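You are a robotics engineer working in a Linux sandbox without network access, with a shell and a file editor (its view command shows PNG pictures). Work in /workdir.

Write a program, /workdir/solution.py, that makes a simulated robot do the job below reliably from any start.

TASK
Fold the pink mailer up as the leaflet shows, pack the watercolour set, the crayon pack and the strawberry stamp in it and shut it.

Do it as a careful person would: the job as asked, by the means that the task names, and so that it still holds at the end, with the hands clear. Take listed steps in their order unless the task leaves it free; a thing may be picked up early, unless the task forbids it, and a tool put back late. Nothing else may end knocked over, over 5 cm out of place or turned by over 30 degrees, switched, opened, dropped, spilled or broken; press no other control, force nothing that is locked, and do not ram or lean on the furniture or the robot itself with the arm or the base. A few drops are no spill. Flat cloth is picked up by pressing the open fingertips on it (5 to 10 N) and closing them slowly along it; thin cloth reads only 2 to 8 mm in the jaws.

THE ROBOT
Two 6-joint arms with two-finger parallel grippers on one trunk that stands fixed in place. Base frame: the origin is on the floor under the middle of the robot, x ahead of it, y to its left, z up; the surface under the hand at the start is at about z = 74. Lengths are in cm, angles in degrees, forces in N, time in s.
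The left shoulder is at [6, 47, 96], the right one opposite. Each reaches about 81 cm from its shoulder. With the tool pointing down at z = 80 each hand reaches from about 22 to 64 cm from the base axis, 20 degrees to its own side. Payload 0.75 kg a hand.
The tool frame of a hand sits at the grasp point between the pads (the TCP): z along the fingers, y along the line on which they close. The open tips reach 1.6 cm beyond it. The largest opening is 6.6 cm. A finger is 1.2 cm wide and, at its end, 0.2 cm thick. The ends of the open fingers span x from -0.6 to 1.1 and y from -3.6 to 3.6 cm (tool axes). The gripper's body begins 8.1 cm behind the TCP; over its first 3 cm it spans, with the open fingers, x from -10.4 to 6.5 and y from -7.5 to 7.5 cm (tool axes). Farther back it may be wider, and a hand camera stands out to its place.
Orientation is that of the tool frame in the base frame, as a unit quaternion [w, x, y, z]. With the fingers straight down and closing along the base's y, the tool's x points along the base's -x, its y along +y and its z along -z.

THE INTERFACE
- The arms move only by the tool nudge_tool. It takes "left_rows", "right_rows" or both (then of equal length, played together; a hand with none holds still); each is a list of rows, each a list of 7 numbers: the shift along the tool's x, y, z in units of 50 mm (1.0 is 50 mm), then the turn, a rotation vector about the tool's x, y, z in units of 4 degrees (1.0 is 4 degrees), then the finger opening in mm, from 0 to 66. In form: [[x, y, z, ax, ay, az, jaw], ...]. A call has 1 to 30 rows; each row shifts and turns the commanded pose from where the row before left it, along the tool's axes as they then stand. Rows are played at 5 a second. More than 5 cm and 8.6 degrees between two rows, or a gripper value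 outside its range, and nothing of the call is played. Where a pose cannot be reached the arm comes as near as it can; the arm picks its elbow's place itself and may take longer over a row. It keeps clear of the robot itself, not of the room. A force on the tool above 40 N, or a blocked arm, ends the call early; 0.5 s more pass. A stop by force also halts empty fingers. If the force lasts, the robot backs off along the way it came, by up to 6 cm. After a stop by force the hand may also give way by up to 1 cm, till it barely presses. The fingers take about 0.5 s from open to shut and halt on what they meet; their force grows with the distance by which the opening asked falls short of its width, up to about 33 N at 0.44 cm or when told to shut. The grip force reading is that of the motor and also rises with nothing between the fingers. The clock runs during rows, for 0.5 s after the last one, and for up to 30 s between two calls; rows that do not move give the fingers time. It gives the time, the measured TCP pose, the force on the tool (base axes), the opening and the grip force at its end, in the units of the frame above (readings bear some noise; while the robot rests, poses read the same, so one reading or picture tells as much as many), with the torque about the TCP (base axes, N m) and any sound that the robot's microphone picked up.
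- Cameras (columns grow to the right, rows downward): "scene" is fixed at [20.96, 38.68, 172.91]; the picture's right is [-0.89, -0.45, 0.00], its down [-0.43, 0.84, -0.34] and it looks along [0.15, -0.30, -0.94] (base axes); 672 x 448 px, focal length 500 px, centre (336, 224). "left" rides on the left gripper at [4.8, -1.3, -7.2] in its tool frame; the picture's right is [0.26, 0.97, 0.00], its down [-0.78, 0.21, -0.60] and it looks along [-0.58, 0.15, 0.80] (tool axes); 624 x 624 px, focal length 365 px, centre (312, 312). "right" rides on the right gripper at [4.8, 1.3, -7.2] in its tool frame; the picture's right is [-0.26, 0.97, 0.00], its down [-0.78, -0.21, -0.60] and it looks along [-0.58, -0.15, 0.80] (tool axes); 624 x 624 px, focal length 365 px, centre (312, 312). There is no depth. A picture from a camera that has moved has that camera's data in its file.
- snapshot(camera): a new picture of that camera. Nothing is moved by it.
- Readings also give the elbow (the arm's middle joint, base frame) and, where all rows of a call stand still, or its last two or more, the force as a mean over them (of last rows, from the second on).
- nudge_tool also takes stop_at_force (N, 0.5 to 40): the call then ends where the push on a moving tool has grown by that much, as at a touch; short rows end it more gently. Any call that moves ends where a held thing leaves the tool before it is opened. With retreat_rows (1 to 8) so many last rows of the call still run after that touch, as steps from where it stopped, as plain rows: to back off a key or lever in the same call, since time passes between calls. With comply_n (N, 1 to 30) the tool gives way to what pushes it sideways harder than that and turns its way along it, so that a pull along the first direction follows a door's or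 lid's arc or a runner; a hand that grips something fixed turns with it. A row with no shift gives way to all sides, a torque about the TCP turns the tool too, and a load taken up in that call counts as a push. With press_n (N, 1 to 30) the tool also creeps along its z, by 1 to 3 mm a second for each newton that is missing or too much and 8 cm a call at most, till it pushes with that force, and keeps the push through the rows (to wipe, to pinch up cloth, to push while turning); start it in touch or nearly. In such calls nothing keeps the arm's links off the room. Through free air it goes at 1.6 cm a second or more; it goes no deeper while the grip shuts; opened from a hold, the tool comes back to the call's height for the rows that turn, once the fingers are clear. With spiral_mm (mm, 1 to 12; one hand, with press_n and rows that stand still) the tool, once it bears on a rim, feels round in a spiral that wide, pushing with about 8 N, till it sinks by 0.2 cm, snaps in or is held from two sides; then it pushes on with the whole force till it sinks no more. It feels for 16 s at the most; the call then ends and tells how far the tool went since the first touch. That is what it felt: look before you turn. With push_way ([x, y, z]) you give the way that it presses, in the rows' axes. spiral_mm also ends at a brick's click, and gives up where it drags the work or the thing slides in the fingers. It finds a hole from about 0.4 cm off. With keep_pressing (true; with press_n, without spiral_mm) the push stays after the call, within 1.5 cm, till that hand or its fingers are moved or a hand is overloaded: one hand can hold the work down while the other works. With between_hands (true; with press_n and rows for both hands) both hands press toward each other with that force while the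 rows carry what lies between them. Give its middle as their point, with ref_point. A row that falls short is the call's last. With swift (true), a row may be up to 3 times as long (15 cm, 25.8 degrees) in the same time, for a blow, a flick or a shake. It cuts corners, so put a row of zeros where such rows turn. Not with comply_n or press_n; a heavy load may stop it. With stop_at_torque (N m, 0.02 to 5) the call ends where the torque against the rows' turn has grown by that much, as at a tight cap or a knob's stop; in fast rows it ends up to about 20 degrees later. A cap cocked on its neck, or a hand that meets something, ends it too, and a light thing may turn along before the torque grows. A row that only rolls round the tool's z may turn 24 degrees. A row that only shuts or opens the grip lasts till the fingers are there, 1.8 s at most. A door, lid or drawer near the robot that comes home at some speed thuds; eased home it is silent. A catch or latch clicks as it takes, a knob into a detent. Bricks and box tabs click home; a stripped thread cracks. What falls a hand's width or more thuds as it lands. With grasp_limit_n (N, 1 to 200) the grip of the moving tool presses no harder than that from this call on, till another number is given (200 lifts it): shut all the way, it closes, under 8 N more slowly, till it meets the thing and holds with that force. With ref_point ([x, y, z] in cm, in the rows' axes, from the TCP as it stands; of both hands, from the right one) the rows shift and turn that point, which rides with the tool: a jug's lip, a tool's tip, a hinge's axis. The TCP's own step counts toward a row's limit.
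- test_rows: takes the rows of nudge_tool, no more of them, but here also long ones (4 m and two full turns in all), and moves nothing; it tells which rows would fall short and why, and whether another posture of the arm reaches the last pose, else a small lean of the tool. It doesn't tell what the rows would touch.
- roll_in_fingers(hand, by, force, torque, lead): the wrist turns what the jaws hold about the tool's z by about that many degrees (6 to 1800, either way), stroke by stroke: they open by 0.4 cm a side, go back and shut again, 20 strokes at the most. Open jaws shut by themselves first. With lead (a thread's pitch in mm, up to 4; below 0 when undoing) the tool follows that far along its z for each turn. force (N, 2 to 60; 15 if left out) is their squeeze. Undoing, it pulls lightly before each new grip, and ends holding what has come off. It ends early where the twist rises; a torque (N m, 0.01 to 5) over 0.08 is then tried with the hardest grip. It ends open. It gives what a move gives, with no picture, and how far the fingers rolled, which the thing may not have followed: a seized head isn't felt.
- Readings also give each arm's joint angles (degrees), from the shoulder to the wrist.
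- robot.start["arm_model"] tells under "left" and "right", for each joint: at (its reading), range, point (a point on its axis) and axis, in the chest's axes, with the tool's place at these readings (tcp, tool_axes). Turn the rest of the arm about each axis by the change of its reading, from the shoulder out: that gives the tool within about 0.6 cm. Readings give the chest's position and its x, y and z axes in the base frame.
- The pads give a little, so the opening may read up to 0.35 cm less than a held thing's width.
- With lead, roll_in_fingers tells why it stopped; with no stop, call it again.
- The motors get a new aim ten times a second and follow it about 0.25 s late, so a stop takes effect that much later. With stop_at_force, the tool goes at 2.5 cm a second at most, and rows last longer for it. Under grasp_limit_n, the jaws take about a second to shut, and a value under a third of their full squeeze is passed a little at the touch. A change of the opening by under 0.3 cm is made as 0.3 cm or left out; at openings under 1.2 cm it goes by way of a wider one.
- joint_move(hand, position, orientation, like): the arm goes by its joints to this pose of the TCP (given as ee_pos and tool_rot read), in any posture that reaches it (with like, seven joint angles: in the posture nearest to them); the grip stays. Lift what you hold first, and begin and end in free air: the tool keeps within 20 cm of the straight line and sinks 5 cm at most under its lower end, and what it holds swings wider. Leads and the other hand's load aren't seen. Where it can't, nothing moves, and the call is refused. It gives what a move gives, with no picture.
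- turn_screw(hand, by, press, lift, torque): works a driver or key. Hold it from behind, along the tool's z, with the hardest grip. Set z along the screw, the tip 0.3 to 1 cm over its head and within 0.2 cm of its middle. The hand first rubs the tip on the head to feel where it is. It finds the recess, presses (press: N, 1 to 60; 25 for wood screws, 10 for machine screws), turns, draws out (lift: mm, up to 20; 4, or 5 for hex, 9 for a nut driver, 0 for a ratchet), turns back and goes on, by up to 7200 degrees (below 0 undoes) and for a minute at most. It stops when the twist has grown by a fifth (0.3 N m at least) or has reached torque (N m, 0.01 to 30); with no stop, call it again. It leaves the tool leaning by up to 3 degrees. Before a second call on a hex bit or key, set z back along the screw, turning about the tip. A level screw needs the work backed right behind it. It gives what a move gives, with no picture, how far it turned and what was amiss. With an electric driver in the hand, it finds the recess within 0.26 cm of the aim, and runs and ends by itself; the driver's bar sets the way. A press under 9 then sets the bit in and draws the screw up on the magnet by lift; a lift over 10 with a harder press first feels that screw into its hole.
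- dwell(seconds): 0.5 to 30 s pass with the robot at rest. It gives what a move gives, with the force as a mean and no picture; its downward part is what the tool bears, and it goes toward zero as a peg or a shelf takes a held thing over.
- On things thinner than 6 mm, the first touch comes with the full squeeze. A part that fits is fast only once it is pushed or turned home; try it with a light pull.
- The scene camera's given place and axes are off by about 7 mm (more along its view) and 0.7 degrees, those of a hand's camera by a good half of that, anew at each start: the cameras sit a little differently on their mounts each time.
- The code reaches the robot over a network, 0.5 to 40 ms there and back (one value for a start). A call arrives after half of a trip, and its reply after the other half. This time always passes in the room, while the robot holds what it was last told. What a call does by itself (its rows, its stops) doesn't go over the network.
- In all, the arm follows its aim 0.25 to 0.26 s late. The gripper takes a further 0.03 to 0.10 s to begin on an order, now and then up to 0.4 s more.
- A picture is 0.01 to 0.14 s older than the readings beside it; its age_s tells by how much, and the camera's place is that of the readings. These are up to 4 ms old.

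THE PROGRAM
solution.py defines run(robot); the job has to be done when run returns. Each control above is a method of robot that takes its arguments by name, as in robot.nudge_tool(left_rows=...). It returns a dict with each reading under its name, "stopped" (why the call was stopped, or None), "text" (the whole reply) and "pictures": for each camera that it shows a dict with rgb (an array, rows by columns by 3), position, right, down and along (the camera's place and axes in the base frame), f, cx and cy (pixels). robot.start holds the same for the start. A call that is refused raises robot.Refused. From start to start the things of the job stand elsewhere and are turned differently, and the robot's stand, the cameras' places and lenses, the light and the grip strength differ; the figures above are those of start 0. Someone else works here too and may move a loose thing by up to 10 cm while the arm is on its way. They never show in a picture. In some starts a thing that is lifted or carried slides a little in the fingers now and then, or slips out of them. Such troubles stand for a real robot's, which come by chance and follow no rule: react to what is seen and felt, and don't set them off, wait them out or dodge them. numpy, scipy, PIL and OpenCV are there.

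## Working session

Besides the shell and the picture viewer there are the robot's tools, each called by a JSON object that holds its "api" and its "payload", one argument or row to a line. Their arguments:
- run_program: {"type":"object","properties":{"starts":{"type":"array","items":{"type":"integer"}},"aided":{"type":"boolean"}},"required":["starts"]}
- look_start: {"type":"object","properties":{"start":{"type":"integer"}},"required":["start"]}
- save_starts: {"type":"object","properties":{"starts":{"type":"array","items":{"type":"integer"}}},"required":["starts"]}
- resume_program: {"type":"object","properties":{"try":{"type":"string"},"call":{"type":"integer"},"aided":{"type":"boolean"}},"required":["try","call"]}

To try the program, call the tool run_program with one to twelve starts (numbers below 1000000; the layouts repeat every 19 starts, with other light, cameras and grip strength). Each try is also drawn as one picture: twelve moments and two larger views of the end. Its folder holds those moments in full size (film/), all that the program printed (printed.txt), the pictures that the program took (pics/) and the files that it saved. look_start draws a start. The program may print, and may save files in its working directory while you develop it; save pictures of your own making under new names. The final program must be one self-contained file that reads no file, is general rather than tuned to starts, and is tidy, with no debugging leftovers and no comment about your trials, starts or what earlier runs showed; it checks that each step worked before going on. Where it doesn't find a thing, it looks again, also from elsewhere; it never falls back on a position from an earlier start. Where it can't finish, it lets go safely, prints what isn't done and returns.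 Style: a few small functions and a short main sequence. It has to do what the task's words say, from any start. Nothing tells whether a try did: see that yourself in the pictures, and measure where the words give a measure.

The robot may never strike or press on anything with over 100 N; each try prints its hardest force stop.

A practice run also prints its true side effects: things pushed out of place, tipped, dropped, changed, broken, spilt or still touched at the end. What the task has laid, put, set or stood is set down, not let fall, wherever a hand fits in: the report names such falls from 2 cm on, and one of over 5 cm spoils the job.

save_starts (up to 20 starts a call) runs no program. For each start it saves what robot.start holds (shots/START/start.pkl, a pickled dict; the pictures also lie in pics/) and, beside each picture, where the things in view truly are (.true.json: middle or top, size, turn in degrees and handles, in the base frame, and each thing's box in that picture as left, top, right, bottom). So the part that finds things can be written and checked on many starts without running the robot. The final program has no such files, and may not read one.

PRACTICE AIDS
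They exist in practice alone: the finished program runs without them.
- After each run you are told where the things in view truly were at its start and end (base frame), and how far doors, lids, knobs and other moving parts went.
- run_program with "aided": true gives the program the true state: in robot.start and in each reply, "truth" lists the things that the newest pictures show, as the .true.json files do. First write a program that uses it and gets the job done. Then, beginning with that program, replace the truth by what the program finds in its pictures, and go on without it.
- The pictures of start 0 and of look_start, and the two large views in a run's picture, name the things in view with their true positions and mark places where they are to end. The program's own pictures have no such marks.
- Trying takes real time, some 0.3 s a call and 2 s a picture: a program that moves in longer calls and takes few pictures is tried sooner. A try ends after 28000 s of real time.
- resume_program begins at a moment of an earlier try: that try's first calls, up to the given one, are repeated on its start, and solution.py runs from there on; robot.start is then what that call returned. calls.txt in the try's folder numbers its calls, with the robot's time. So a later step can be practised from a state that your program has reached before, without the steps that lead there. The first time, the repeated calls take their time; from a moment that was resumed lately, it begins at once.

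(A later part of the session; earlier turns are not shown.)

```bash
cd /workdir && cat src/e_fold.py
```

```text
# ---------------------------------------------------------------- holding and moving the mailer

CLEAR_OF_LID = -1.5  # u at which an upright hand's camera misses the lid
FRICTION = 0.55  # of card on the table
TOLERANCE = (1.3, 1.3, 4.5)  # of the mailer's place


def take_hold(rig, arm, free, contact, step):
    """Bring a hand through poses in free air and on into touch, unless it's there already."""
    if np.linalg.norm(contact[-1].p - arm.goal().p) > 1.5:
        back_off(rig, arm)
        rig.approach({arm: free})
        rig.move({arm: contact}, step)


def hold(rig, arm, mailer, spot, lean=45, jaw=20):
    """Press the mailer on the table at (u, v), the hand leaning out to its own side."""
    pose = mailer.touch((*spot, CARD), leaning(-90 * arm.side, lean), X * arm.side, jaw, 0, -10 * Z)
    take_hold(rig, arm, [*way_out(arm, pose)[::-1], pose.shifted(Z)], [pose.shifted(0), pose], 0.5)


def hold_bottom(rig, arm, mailer):
    hold(rig, arm, mailer, (-0.6, -4.5 + 2 * arm.side), 32, 52)


def hold_ears(rig, arm, mailer):
    """Lay the fingers across the two ears of this side and draw them down, so that front and back wall stand upright."""
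    def across(height, jaw, load=0):
        return mailer.touch((0, 8.6 * arm.side, height), leaning(-90 * arm.side, 72), X * arm.side, jaw, 0, -load * Z)

    take_hold(rig, arm, [across(13, OPEN).backed(5), across(8, OPEN)],
              [across(6.8, OPEN), across(6.5, OPEN, 3), across(6.2, 48, 5), across(5.8, 32, 7), across(5.5, 22, 6)], 0.3)


def bear_down(rig, arm, mailer, load=10):
    """Lay the fingers across a side wall and press on it."""
    def across(height, push=0):
        return mailer.touch((-2.5, 8.5 * arm.side, height), leaning(-90 * arm.side, 60), X * arm.side, 20, 0, -push * Z)

    take_hold(rig, arm, [across(10).backed(8), across(7.5)], [across(6.3), across(6, load), across(6, load)], 0.7)


def astride(mailer, height, jaw, load=0):
    """The right hand's pose with the fingers on both sides of the right wall, the camera toward the lid."""
    return mailer.touch((CLEAR_OF_LID, -10.45, height), -Z, -Y, jaw, 0, -load * Z)


def grip_wall(rig, mailer):
    """Take the finished right wall in the right hand and hold the mailer down by it."""
    above = astride(mailer, 10, 40)
    take_hold(rig, rig.right, [above.shifted(vec(-4, -6, 4)), above],
              [astride(mailer, 4.5, 40), *[astride(mailer, 4.5, SHUT)] * 3, astride(mailer, 4.5, SHUT, 10)], 1)


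def carry(rig, mailer, goal):
    """Slide the mailer to (x, y, yaw) by its right wall."""
    let_go(rig, rig.left)
    grip_wall(rig, mailer)
    rig.move({rig.right: [astride(mailer, 4.5, SHUT, 3)]})
    mailer.state.update(zip(PLACE, goal))
    rig.move({rig.right: [astride(mailer, 4.5, SHUT, load) for load in (3, 10)]})


def slide(rig, mailer, goal, load=7):
    """Slide the mailer to (x, y, yaw) with both hands' fingertips, each on the first spot that it can follow."""
    def dragging(arm, spot):
        frames = (mailer.but(dict(zip(PLACE, place))).frame() for place in places)
        points = np.array([origin + turn @ vec(spot[0], spot[1] * arm.side, CARD - TABLE) for origin, turn in frames])
        headings = np.degrees(np.arctan2(points[:, 1] - 47 * arm.side, points[:, 0] - 30))
        return [Mailer(0, 0, 0).touch(point, leaning(heading, 42), level(heading + 90), 12, 0,
                                      load * (FRICTION * way / max(np.linalg.norm(way), 0.1) - Z))
                for point, heading, way in zip(points, headings, np.gradient(points, axis=0))]

    spots = [(1, 15)] if mailer.state["back"] > 15 else [(9, 14), (2, 16), (12, 7), (21, 7), (-3, 22)]
    places = np.linspace([mailer.state[name] for name in PLACE], goal, 7)
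    paths = {arm: max((dragging(arm, spot) for spot in spots), key=lambda path: all(map(arm.at_ease, path)))
             for arm in rig.arms}
    back_off(rig, *rig.arms)
    rig.approach({arm: [*way_out(arm, path[0])[::-1], path[0].shifted(Z)] for arm, path in paths.items()})
    rig.move({arm: [path[0].shifted(0), path[0]._replace(push=-load * Z)] for arm, path in paths.items()}, 0.5)
    rig.move(paths)
    where(rig, mailer, "slid")  #DEV
    mailer.state.update(zip(PLACE, goal))
    let_go(rig, *rig.arms)


def bring(rig, mailer, goal):
    """See to it that the mailer lies at (x, y, yaw)."""
    for _ in range(5):
        if np.all(np.abs(np.subtract([mailer.state[name] for name in PLACE], goal)) < TOLERANCE):
            return
        (slide if "front" in mailer.loose else carry)(rig, mailer, goal)
        look(rig, mailer)
    raise Trouble("the mailer doesn't slide into place")


# ---------------------------------------------------------------- folding

class Lever:
    """Poses in which the trailing finger of an open hand pries up a panel by its edge."""

    def __init__(self, mailer, name, edge, aside=0, finger=1):
        _, hinge, axis, _ = PANELS[name]
        self.mailer, self.out, self.finger = mailer, np.cross(Z, axis), finger
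        self.start = max(mailer.state[name], 0)
        self.radius = (vec(*edge, 0) - hinge) @ self.out
        self.hinge = vec(*edge, 0) - self.radius * self.out
        self.fingers = rot(self.out, aside) @ (-cos(8) * Z - sin(8) * self.out)

    def at(self, angle, below=0.0, squeeze=0.0, down=0.0, off=0.0):
        """With the edge at this angle, the fingertip lower than it and `off` farther out, squeezing along the panel."""
        way, normal = cos(angle) * self.out + sin(angle) * Z, cos(angle) * Z - sin(angle) * self.out
        point = self.hinge + self.radius * way + below * self.fingers + off * self.out
        lift = 2 * normal if squeeze and not down else 0
        return self.mailer.touch(point, self.fingers, self.out * self.finger, OPEN, self.finger, lift - squeeze * way - down * Z)

    def pry(self, rig, arm, end):
        """Take up the edge and raise it. Off the table only the friction of a hard squeeze can do that."""
        start = self.start if self.start > 6 else 0
        below, held = min(self.radius * sin(start), 1.5), rig.other(arm).goal()
        down, squeeze = (4, 8) if below < 0.6 else (0, 5)
        rig.approach({arm: [self.at(start, -12, off=-3), self.at(start, -3, off=-0.5),
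                            self.at(start, min(below, self.radius * sin(start) - 1.2), off=1)]})
        stroke = [self.at(start, below, 0, down, 0.7), self.at(start, below, squeeze, down)] + [
            self.at(angle, below, np.interp(angle, (45, 80), (squeeze, 1))) for angle in np.linspace(start, end, 13)[1:]]
        rig.move({arm: stroke, rig.other(arm): [held._replace(push=held.push * Z - pose.push * (0.25, 0.25, 0))
                                                for pose in stroke]}, 0.4)
        rig.wait(2)

    def leave(self, rig, arm, angle):
        """Let the panel spring back from this angle and go up."""
        rig.move({arm: [self.at(0.8 * angle, 1), self.at(0.5 * angle, 1, off=1), self.at(0.5 * angle, -3, off=0.5),
                        self.at(0.5 * angle, -10, off=-3)]})


def pry_wing(rig, arm, mailer):
    """Pry the left wing up, to serve as a handle for the lid and the back wall."""
    lever = Lever(mailer, ("wing", 1), (20.5, 15.53))
    end = 40 if lever.start < 8 else 85
    hold(rig, rig.right, mailer, (19.5, -7.5))
    lever.pry(rig, arm, end)
    lever.leave(rig, arm, end)


def swing_back_wall(rig, arm, mailer, angle=148):
    """Take the left wing and swing the lid with the back wall up to this angle."""
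    start, wing, lid = mailer.state["back"], max(mailer.state["wing", 1], 14), mailer.state["lid"]

    def grip(back, jaw=SHUT, lead=0, bend=0):
        left = np.interp(back, (start, start + 55), (1, 0))
        swung = mailer.but({"back": back, "lid": lid * left, ("wing", 1): wing * left + bend})
        pose = swung.pinch(("wing", 1), (22, 14), -Y, Z, jaw)
        return pose._replace(tool=rot(mailer.frame()[1][:, 1], lead) @ pose.tool)

    hold(rig, rig.right, mailer, (4.5, -19))
    rig.approach({arm: [grip(start, 40).backed(10), grip(start, 40).backed(4)]})
    rig.move({arm: [grip(start, 40), *[grip(start)] * 3]})
    rig.move({arm: [grip(back, SHUT, -8) for back in np.linspace(start, angle, 20)[1:]]}, 0.8)
    rig.wait(6)
    rest, wing = 0.55 * angle, wing * (angle < 120)
    rig.move({arm: [grip(back) for back in np.linspace(angle, rest + 20, 6)]})
    if not wing:  # the handle isn't needed any more: bend it flat again, out of the side flap's way
        rig.move({arm: [grip(rest + 20, bend=bend) for bend in (-14, -28)]})
        rig.wait(2)
    rig.move({arm: [grip(rest), grip(rest, 45), grip(rest, 45).backed(8)]})
    mailer.state.update({"back": rest, "lid": 4, ("wing", 1): 16 if wing else 4})


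def start_back_wall(rig, arm, mailer):
    swing_back_wall(rig, arm, mailer, 105)


def pry_front_wall(rig, arm, mailer):
    lever = Lever(mailer, "front", (-13.3, -3.5))
    end = 40 if lever.start < 8 else 85
    hold(rig, rig.right, mailer, (2, -6.5))
    lever.pry(rig, arm, end)
    lever.leave(rig, arm, end)


def push_front_wall(rig, arm, mailer):
    """Push the front wall so far over that it stays upright."""
    lever = Lever(mailer, "front", (-13.3, -2.3), 21)
    hold(rig, rig.right, mailer, (2.5, -9.5))
    lever.pry(rig, arm, 137)
    rig.wait(4)
    rig.move({arm: [lever.at(angle, 1.5) for angle in (120, 100, 80, 65)] + [lever.at(65, -7)]})
    mailer.state.update({"front": 84, ("front ear", 1): -9, ("front ear", -1): -9})


def turn_ear(rig, arm, mailer, wall, angle=148):
    """Push an ear round its crease with one finger of the open hand, well past square."""
    ear, end = (wall + " ear", arm.side), 1 if wall == "back" else -1

    def push(turned, off=0.4):
        state = {ear: turned, wall: np.interp(turned, (0, 90), (mailer.state[wall], 90))}
        turn, shift = mailer.but({**dict.fromkeys(PLACE, 0), **state}).placements()[ear]
        point = shift + turn @ vec(8.8 * end, 14.8 * arm.side, -off) - TABLE * Z
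        heading = arm.side * np.interp(turned, (-20, 0, 40, 140), (-78, -92, -92, -84 + 8 * end))
        lean = 42 if wall == "back" else np.interp(turned, (-20, 60), (22, 42))
        return mailer.touch(point, leaning(heading, lean), level(heading - 90), OPEN, -arm.side * end)

    start, off = (0, 3) if wall == "back" else (-20, 3.5)  # pushing the front wall over bends its ears outward
    if mailer.state[ear] > 45:
        start, off = 35, 1.5
    rig.approach({arm: [push(start, off).backed(10), push(start, off)]})
    rig.move({arm: [push(turned) for turned in np.linspace(start, angle, 13)]}, 0.8)
    rig.wait(4)
    rig.move({arm: [push(turned) for turned in np.linspace(angle, 70, 6)] + [push(70).backed(10)]})
    mailer.state[ear] = 82


def turn_ears(rig, arm, mailer):
    hold_bottom(rig, rig.other(arm), mailer)
    for wall in ("front", "back"):
        if mailer.state[wall + " ear", arm.side] < EAR_IN:
            turn_ear(rig, arm, mailer, wall)


def hold_for_flap(rig, arm, mailer):
    if arm is rig.right:
        hold_bottom(rig, rig.left, mailer)
    else:
        grip_wall(rig, mailer)


def kink_flap(rig, arm, mailer):
    """Pry up the inner wall at the end of a side flap, so that its edge stays off the table."""
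    lever = Lever(mailer, ("inner", arm.side), (-1, 24.87 * arm.side), 0, arm.side)
    hold_for_flap(rig, arm, mailer)
    lever.pry(rig, arm, 55)
    lever.leave(rig, arm, 55)
    mailer.state["inner", arm.side] = 20


def lift_flap(rig, arm, mailer):
    """Slip the lower finger of the open hand under a side flap and stand it up."""
    def under(angle, radius=11.5):
        point = -1, arm.side * (HALF_WIDTH + radius * cos(angle)), 0.25 + radius * sin(angle)
        return mailer.touch(point, leaning(-90 * arm.side, np.interp(angle, (0, 40), (44, 55))), Y, OPEN, arm.side)

    hold_for_flap(rig, arm, mailer)
    rig.approach({arm: [under(30, 21), under(5, 15.2)]})
    rig.move({arm: [under(0, 14.6), under(0, 12.6)]}, 0.5)
    rig.move({arm: [under(angle) for angle in range(10, 91, 10)]}, 0.7)
    rig.wait(2)
    rig.move({arm: [under(80), under(60), under(40, 14), under(40, 22)]})
    mailer.state["outer", arm.side] = 36


def seat_tabs(rig, arm, pose):
    """Squeeze a rolled wall lightly and draw it down. Tells how many clicks were heard."""
    before = rig.clicks
    for load in (7, 10, 13):
        rig.move({arm: [pose(9.8, 0.4, 0, 13), pose(9.8, 2.4, 0, 13)]}, 0.3)
        truth(rig, "caged", arm)  #DEV
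        with suppress(Trouble):
            rig.move({arm: [pose(10.45, 2.4, 0, SHUT)] * 6}, grasp_limit_n=6)
            rig.move({arm: [pose(10.45, 1.2, 0, SHUT)._replace(push=-load * Z)] * 3}, 0.2)
        truth(rig, "seated", arm); where(rig, rig.m, "", arm)  #DEV
        rig.move({arm: [pose(9.8, 1.4, 0, 13)] * 2}, grasp_limit_n=200)
        if rig.clicks >= before + 2:
            break
    return rig.clicks - before


def roll_side(rig, arm, mailer):
    """One finger rolls the inner wall over the ears and pushes its foot home; the other keeps the outer wall upright."""
    s = arm.side

    def pose(v, w, lean, jaw):  # v and w are those of the leading fingertip
        return mailer.touch((CLEAR_OF_LID, v * s, w), leaning(-90 * s, lean), -Y, jaw, s)

    def poses(*path):
        return [pose(*point) for point in path]

    if arm is rig.right:
        hold_ears(rig, rig.left, mailer)
    else:
        grip_wall(rig, mailer)
    if mailer.state["top", s] > 30:  # it has been rolled and has sprung back
        rig.approach({arm: poses((20, 15, 40, 66), (13.5, 8.6, 40, 66))})
        rig.move({arm: poses((8.8, 8.6, 40, 66))}, 0.5)
    else:
        rig.approach({arm: poses((26, 15, 16, 30), (25.5, 5, 16, 30))})
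        rig.move({arm: poses((22.5, 5.2, 16, 40), (19.5, 7, 19, 55), (16.5, 9, 22, 66))}, 0.8)
        rig.move({arm: poses((13, 10.2, 26, 66), (10.3, 10.5, 26, 66), (8.4, 10.1, 26, 66))}, 0.5)
    mailer.state.update({("outer", s): 52, ("top", s): 55, ("inner", s): 57})
    rig.move({arm: poses((6.8, 8.6, 26, 66), (6.2, 6.7, 26, 58), (6.5, 5.1, 22, 49), (6.7, 3.2, 12, 44),
                         (7.2, 1.6, 3, 39), (7.3, 0.1, 0, 37))}, 0.5)
    truth(rig, "low", arm); where(rig, mailer, "", arm)  #DEV
    mailer.state["tabs", s] += seat_tabs(rig, arm, pose)
    rig.move({arm: poses((8.5, 1.4, 0, 36), (6, 2, 3, 66), (5.6, 5, 14, 66), (6.2, 9, 24, 66), (9, 12, 24, 66))})
    if mailer.state["tabs", s] >= 2:
        locked = {"front": 88, "back": 88, **{(name, s): 90 for name in ("outer", "top", "inner", "front ear", "back ear")}}
        mailer.state.update(locked)
        mailer.loose = [name for name in mailer.loose if name not in locked]
        bear_down(rig, arm, mailer, 14)
    back_off(rig, arm)
```

```bash
cd /workdir && cat src/c_vision.py
```

```text
# ---------------------------------------------------------------- the mailer's shape

CARD = 0.3  # thickness
HALF_DEPTH, HALF_WIDTH, HEIGHT = 6.65, 10.83, 6.8


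def mirrored(half):
    return half + [(u, -v) for u, v in reversed(half)]


def panel_table():
    """name: (parent, point on its crease, crease axis for folding up, outline in the flat blank)."""
    panels = {
        "base": (None, (0, 0), X, mirrored([(-6.65, 10.83), (6.65, 10.83)])),
        "front": ("base", (-6.65, 0), Y, mirrored([(-13.3, 1.2), (-13.3, 10.5), (-6.65, 10.5)]) + [(-12.4, 0)]),
        "back": ("base", (6.65, 0), -Y, mirrored([(6.65, 10.5), (13.45, 10.5)])),
        "lid": ("back", (13.45, 0), -Y, mirrored([(13.45, 9.7), (26.15, 9.7)])),
        "tuck": ("lid", (26.15, 0), -Y, mirrored([(26.15, 9.23), (30.5, 9.23), (31.9, 8.65), (32.5, 7.27)])),
    }
    ear = [(6.85, 10.5), (6.9, 16.65), (11.77, 16.65), (13.07, 14.1), (13.25, 10.5)]
    wing = [(13.6, 9.7), (14.5, 11.97), (15.95, 13.5), (17.8, 14.8), (19.3, 15.53), (23.7, 15.53), (25.7, 9.7)]
    for s in (1, -1):
        for name, parent, v, outline in (
                ("front ear", "front", 10.5, [(-u, v) for u, v in ear]),
                ("back ear", "back", 10.5, ear),
                ("wing", "lid", 9.7, wing),
                ("outer", "base", 10.83, [(-6.7, 10.83), (-6.7, 17.65), (6.7, 17.65), (6.7, 10.83)]),
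                ("top", ("outer", s), 17.65, [(-6.4, 17.65), (-6.4, 18.34), (6.4, 18.34), (6.4, 17.65)]),
                ("inner", ("top", s), 18.34, [(-6.35, 18.34), (-6.1, 24.87), (6.1, 24.87), (6.35, 18.34)])):
            panels[name, s] = (parent, (0, s * v), s * X, [(a, s * b) for a, b in outline])
    return {name: (parent, vec(*point, CARD / 2), axis, np.array([(u, v, CARD / 2) for u, v in outline]))
            for name, (parent, point, axis, outline) in panels.items()}


PANELS = panel_table()
SLOTS = [np.array([(u + a, v + b, CARD / 2) for a, b in ((-1.35, -0.2), (1.35, -0.2), (1.35, 0.2), (-1.35, 0.2))])
         for u in (-3.4, 3.4) for v in (-10.14, 10.14)]


class Mailer:
    """Where the mailer lies, how far each crease is folded and how many tabs of each side have clicked home."""

    def __init__(self, x, y, yaw):
        self.state = {"x": x, "y": y, "yaw": yaw, ("tabs", 1): 0, ("tabs", -1): 0, **{name: 0.0 for name in PANELS}}
        self.loose = list(PANELS)[1:]  # the creases that no tab locks yet

    def but(self, changes):
        """The same mailer with some entries of its state changed."""
        other = Mailer(0, 0, 0)
        other.state = {**self.state, **changes}
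        return other

    def frame(self):
        return vec(self.state["x"], self.state["y"], TABLE), rot(Z, self.state["yaw"])

    def placements(self):
        """name: (turn, shift) that take a panel from the flat blank to the base frame."""
        origin, turn = self.frame()
        placed = {None: (turn, origin)}
        for name, (parent, point, axis, _) in PANELS.items():
            turn, shift = placed[parent]
            fold = turn @ rot(axis, self.state[name])
            placed[name] = fold, shift + turn @ point - fold @ point
        return placed

    def touch(self, point, z, y, jaw=SHUT, finger=0, push=(0, 0, 0)):
        """The pose with a fingertip (1 or -1 along y; 0: their middle) resting on a point; all in the mailer's frame."""
        origin, turn = self.frame()
        tool = turn @ axes(z, y)
        tip = tool @ vec(0.25, finger * jaw / 20, 1.6) - Z * (np.abs(tool[2, :2]) @ (0.6, 0.2))
        return Pose(origin + turn @ point - tip, tool, jaw, turn @ push)

    def pinch(self, name, point, z, y, jaw=SHUT):
        """The pose with the TCP at a point (u, v) of a panel; point and tool axes are given as in the flat blank."""
        turn, shift = self.placements()[name]
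        return Pose(shift + turn @ vec(*point, CARD / 2), turn @ axes(z, y), jaw)

    def outlines(self):
        """The corners of the panels, then those of the slots."""
        placed = self.placements()
        shapes = [(name, panel[3]) for name, panel in PANELS.items()] + [("base", slot) for slot in SLOTS]
        return [outline @ placed[name][0].T + placed[name][1] for name, outline in shapes]

    def edge_points(self):
        corners = np.vstack(self.outlines())
        return corners[EDGE_FROM] + (corners[EDGE_TO] - corners[EDGE_FROM]) * EDGE_SHARE[:, None]


def edge_samples(spacing=0.6):
    """For points spread along all edges: the corners they lie between and how far along."""
    samples, first = [], 0
    for outline in Mailer(0, 0, 0).outlines():
        for i, j in zip(range(len(outline)), np.roll(range(len(outline)), -1)):
            n = int(np.linalg.norm(outline[j] - outline[i]) / spacing)
            samples += [(first + i, first + j, (k + 0.5) / n) for k in range(n if n > 1 else 0)]
        first += len(outline)
    return (np.array(column) for column in zip(*samples))


EDGE_FROM, EDGE_TO, EDGE_SHARE = edge_samples()


# ---------------------------------------------------------------- pictures

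CAMERA_PLACE = vec(4.82, -1.27, -7.22)  # of the left hand, in its tool frame; the right one is mirrored
CAMERA_AXES = axes(vec(-0.578, 0.152, 0.802), vec(-0.775, 0.204, -0.597))


class View:
    """A picture, and the calibrated camera that took it."""

    def __init__(self, rig, arm=None):
        name = arm.name if arm else "scene"
        reply = rig.robot.snapshot(camera=name)
        picture = reply["pictures"][name]
        rig.truth = self.truth = reply.get("truth")  #DEV
        self.rig, self.arm, self.rgb, self.f = rig, arm, picture["rgb"], picture["f"]
        self.centre = vec(picture["cx"], picture["cy"]) - 0.5
        self.given = np.array(picture["position"]), axes(picture["along"], np.array(picture["down"]))
        self.read = arm.read.copy() if arm else None
        self.aim()

    def aim(self):
        """Work out the camera's true place and axes from the present calibration."""
        if self.arm:
            mirror = vec(1, self.arm.side, 1)
            p, tool = forward(self.arm.side, self.read + self.arm.offset)
            self.place = p + tool @ (CAMERA_PLACE * mirror + self.arm.mount[:3])
            self.axes = tool @ from_rotvec(self.arm.mount[3:]) @ (
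                CAMERA_AXES * mirror[:, None] * vec(self.arm.side, 1, 1))
        else:
            self.place = self.given[0] + self.rig.scene_mount[:3]
            self.axes = from_rotvec(self.rig.scene_mount[3:]) @ self.given[1]

    def depth(self, points):
        return (points - self.place) @ self.axes[:, 2]

    def project(self, points):
        seen = (points - self.place) @ self.axes
        return seen[..., :2] / np.maximum(seen[..., 2:], 0.5) * self.f + self.centre

    def colours(self):
        """How pink each pixel is (below 0: the blue table), and whether it shows something other than the robot."""
        r, g, b = cv2.split(cv2.GaussianBlur(self.rgb.astype(np.float32), (0, 0), 0.8))
        pink = np.minimum(r - g, r + b - 2 * g + 10) / (r + g + b + 60)
        return pink, (r + g + b > 330) | (b - r > 0.09 * (r + g + b) + 12) | (pink > 0.075) & (r - g > 20)

    def votes(self):
        """1 where the picture is pink, 0 on the robot and -1 elsewhere."""
        pink, clear = self.colours()
        return np.where(pink > 0.04, 1, -1).astype(np.float32) * clear

    def plan(self, image, height, middle, reach, scale):
        """An image of this view as seen from above on a level plane: rows along x, columns along y."""
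        ticks = np.arange(-reach * scale, reach * scale + 1) / scale
        x, y = np.meshgrid(ticks + middle[0], ticks + middle[1], indexing="ij")
        points = np.stack([x, y, np.full_like(x, height)], -1)
        pixels = np.where(self.depth(points)[..., None] > 1, self.project(points), -9).astype(np.float32)
        return cv2.remap(image, pixels[..., 0], pixels[..., 1], cv2.INTER_LINEAR)

    def silhouette(self, mailer):
        mask = np.zeros(self.rgb.shape[:2], np.uint8)
        for i, outline in enumerate(mailer.outlines()):
            if self.depth(outline).min() > 0.5 or i < len(PANELS):
                corners = np.clip(self.project(in_front(outline, self)), -3e3, 3e3)
                if len(corners) > 2 and (i < len(PANELS) or not mailer.state["front"]):
                    cv2.fillPoly(mask, [np.round(corners * 8).astype(np.int32)], int(i < len(PANELS)), shift=3)
        return mask


def in_front(outline, view, near=2.0):
    """The part of a polygon that lies in front of the camera."""
    kept, depth = [], view.depth(outline) - near
    for a, b, da, db in zip(outline, np.roll(outline, -1, 0), depth, np.roll(depth, -1)):
        if da > 0:
            kept.append(a)
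        if da * db < 0:
            kept.append(a + (b - a) * da / (da - db))
    return np.reshape(kept, (-1, 3))


def sample(image, pixels):
    return map_coordinates(image, [pixels[..., 1], pixels[..., 0]], order=1, output=np.float32)


def match_edges(view, mailer, reach):
    """Seek the mailer's outline within `reach` pixels of where it is expected: (samples, pixels, normals)."""
    corners, points = np.vstack(mailer.outlines()), mailer.edge_points()
    pixels = view.project(points)
    along = view.project(points + (corners[EDGE_TO] - corners[EDGE_FROM]) * 0.01) - pixels
    normals = along[:, ::-1] * vec(1, -1) / (np.linalg.norm(along, axis=1, keepdims=True) + 1e-9)
    mask = view.silhouette(mailer)
    sides = sample(mask, pixels - 2 * normals) - sample(mask, pixels + 2 * normals)
    inside = np.all((pixels > 4) & (pixels < np.array(mask.shape[::-1]) - 5), axis=1)
    index = np.flatnonzero((np.abs(sides) > 0.7) & inside & (view.depth(points) > 3))
    normals = normals[index] * np.sign(sides[index])[:, None]
    steps = np.arange(-reach - 4, reach + 5)
    lines = pixels[index, None] + normals[:, None] * steps[:, None]
    pink, clear = (sample(image, lines) for image in view.colours())
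    fits = (pink[:, 1:-7] > 0.045) & (clear[:, 1:-7] > 0.9) & (
        (pink[:, 7:-1] < 0.02) & (clear[:, 7:-1] > 0.9) | (pink[:, 6:-2] < 0.0) & (clear[:, 6:-2] > 0.9))
    drop = (pink[:, 2:-6] + pink[:, 3:-5] - pink[:, 5:-3] - pink[:, 6:-2]) / 2
    score = drop * fits / (1 + (steps[4:-4] / reach) ** 2)
    best, rows = np.clip(score.argmax(1), 1, 2 * reach - 1), np.arange(len(index))
    before, at, after = (np.maximum(drop[rows, best + k], 0) for k in (-1, 0, 1))
    shift = steps[4:-4][best] + (after - before) / (before + at + after + 1e-9)
    found = score.max(1) > 0.03
    return index[found], (pixels[index] + normals * shift[:, None])[found], normals[found]


def fit_edges(views, mailer, start, spread, apply, reaches, extra=lambda: ()):
    """Adjust values, which `apply` puts into effect, till the outline matches. Gives the pixel errors left."""
    values = start
    for reach in reaches:
        apply(values)
        matches = [match_edges(view, mailer, reach) for view in views]

        def errors(trial):
            apply(trial)
            points = mailer.edge_points()
            return np.concatenate([((view.project(points[index]) - pixels) * normals).sum(1)
                                   for view, (index, pixels, normals) in zip(views, matches)])

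        def cost(trial):
            e = errors(trial) / max(reach / 5, 1)
            return np.r_[np.sign(e) * np.sqrt(np.log1p(e * e)), (trial - start) / spread * 2, extra()]

        values = least_squares(cost, values, x_scale=spread, max_nfev=8).x
    return errors(values)


def fit_mailer(views, mailer, spread, reaches=(30, 18, 10, 6, 4)):
    """Refine those entries of the mailer's state that `spread` names, each uncertain by about that much."""
    def apply(values):
        mailer.state.update(zip(spread, values))

    start = vec(*(mailer.state[name] for name in spread))
    return fit_edges(views, mailer, start, vec(*spread.values()), apply, reaches)


def scan(views, mailer, choices):
    """Set entries of the state, one by one, to that choice with which the mailer covers the most pink and the least else."""
    votes = [view.votes() for view in views]

    def merit(name, value):
        shapes = (view.silhouette(mailer.but({name: value})) for view in views)
        return sum(cv2.mean(vote, shape)[0] * cv2.countNonZero(shape) for vote, shape in zip(votes, shapes))

    for name, values in choices.items():
        mailer.state[name] = max(values, key=lambda value: merit(name, value) - 3 * abs(value - mailer.state[name]))


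def seek(view, mailer, reach=80):
    """If the mailer's silhouette covers clearly more pink when shifted or turned, put it there."""
    votes, middle = np.pad(view.votes(), reach), mailer.frame()[0] + 4 * Z
    pixels_per_cm = (view.project(middle + np.array([X, Y])) - view.project(middle)).T
    shape = view.silhouette(mailer)
    best = (shape * view.votes()).sum() + 0.15 * shape.sum(), {}
    for yaw in mailer.state["yaw"] + np.arange(-60, 61, 6):
        shape = view.silhouette(mailer.but({"yaw": yaw})).astype(np.float32)
        _, score, _, pixel = cv2.minMaxLoc(cv2.matchTemplate(votes, shape, cv2.TM_CCORR))
        if score > best[0]:
            x, y = middle[:2] + np.linalg.solve(pixels_per_cm, vec(*pixel) - reach)
            best = score, {"x": x, "y": y, "yaw": yaw}
    if best[1]: print("MOVED", np.round(list(best[1].values()), 1), np.round([mailer.state[k] for k in ("x", "y", "yaw")], 1))  #DEV
    mailer.state.update(best[1])


def find_blank(view):
    """Match the flat blank's shape against the pink in the scene picture."""
    scale, middle, reach = 2, (38, 5), 70
    pink, clear = view.colours()
    votes = view.plan(np.where(pink > 0.05, 1, -1).astype(np.float32) * clear, TABLE, middle, reach, scale)
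    best = (0, None)
    for yaw in range(-180, 180, 3):
        shape = np.zeros((72 * scale + 1,) * 2, np.float32)
        for outline in Mailer(36, 36, yaw).outlines()[:len(PANELS)]:
            cv2.fillPoly(shape, [np.round(outline[:, 1::-1] * scale).astype(np.int32)], 1)
        shape = 2 * shape - cv2.dilate(shape, np.ones((9, 9)))
        _, score, _, (column, row) = cv2.minMaxLoc(cv2.matchTemplate(votes, shape, cv2.TM_CCORR))
        if score > best[0]:
            best = score, Mailer(middle[0] - reach + row / scale + 36, middle[1] - reach + column / scale + 36, yaw)
    return best[1] if best[0] > 600 * scale ** 2 else None


FINGERTIPS = np.array([[0.82, -3.3, 1.6], [0.82, 3.3, 1.6]])  # the corners next to the camera, with open jaws


def find_fingertips(views):
    """The pixels of both fingertips: the fingers are what stays dark in all of one hand's pictures."""
    dark = cv2.GaussianBlur(np.max([view.rgb for view in views], axis=(0, 3)), (0, 0), 0.8) < 120
    rows, columns = np.nonzero(dark)
    pixels, side, found = np.c_[columns, rows].astype(float), views[0].arm.side, []
    for tip, way in zip(expected_fingertips(views[0])[::side], (vec(0.7 * side, -0.7), vec(-0.15 * side, -1))):
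        near = pixels[np.linalg.norm(pixels - tip, axis=1) < 70]
        found.append(near[np.argsort(near @ way)[-3:]].mean(0) + way if len(near) > 3 else tip)
    return np.array(found[::side])


def expected_fingertips(view):
    p, tool = forward(view.arm.side, view.read + view.arm.offset)
    return view.project(p + FINGERTIPS @ tool.T)


def calibrate(rig, mailer, views):
    """Fit the joints' offsets, the cameras' mounts and the blank's place to pictures of the flat blank."""
    own = [[view for view in views if view.arm is arm] for arm in rig.arms]
    tips = [find_fingertips(group) for group in own]

    def apply(values):
        mailer.state.update(zip(("x", "y", "yaw"), values))
        (rig.scene_mount, rig.left.offset, rig.left.mount, rig.right.offset,
         rig.right.mount) = values[3:].reshape(5, 6).copy()
        for view in views:
            view.aim()

    def tip_errors():
        return np.ravel([expected_fingertips(group[0]) - pixels for group, pixels in zip(own, tips)]) * 1.5

    start = np.r_[[mailer.state[name] for name in ("x", "y", "yaw")], np.zeros(30)]
    spread = np.r_[3, 3, 3, [0.7] * 6, [0.8, 0.6, 0.6, 3, 2, 4, *[0.35] * 6] * 2]
    errors = fit_edges(views, mailer, start, spread, apply, (70, 50, 35, 20, 10, 6, 4), tip_errors)
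    print("calib", len(errors), np.median(np.abs(errors)).round(2), np.mean(np.abs(errors) < 2.5).round(2), "tips", (tip_errors() / 1.5).round(1), np.round([mailer.state[k] for k in ("x", "y", "yaw")], 2))  #DEV
    print(" offsets", *[a.offset.round(1) for a in rig.arms]); dump_views("views.pkl", views, mailer)  #DEV
    return len(errors) > 600 and np.mean(np.abs(errors) < 2.5) > 0.7
```

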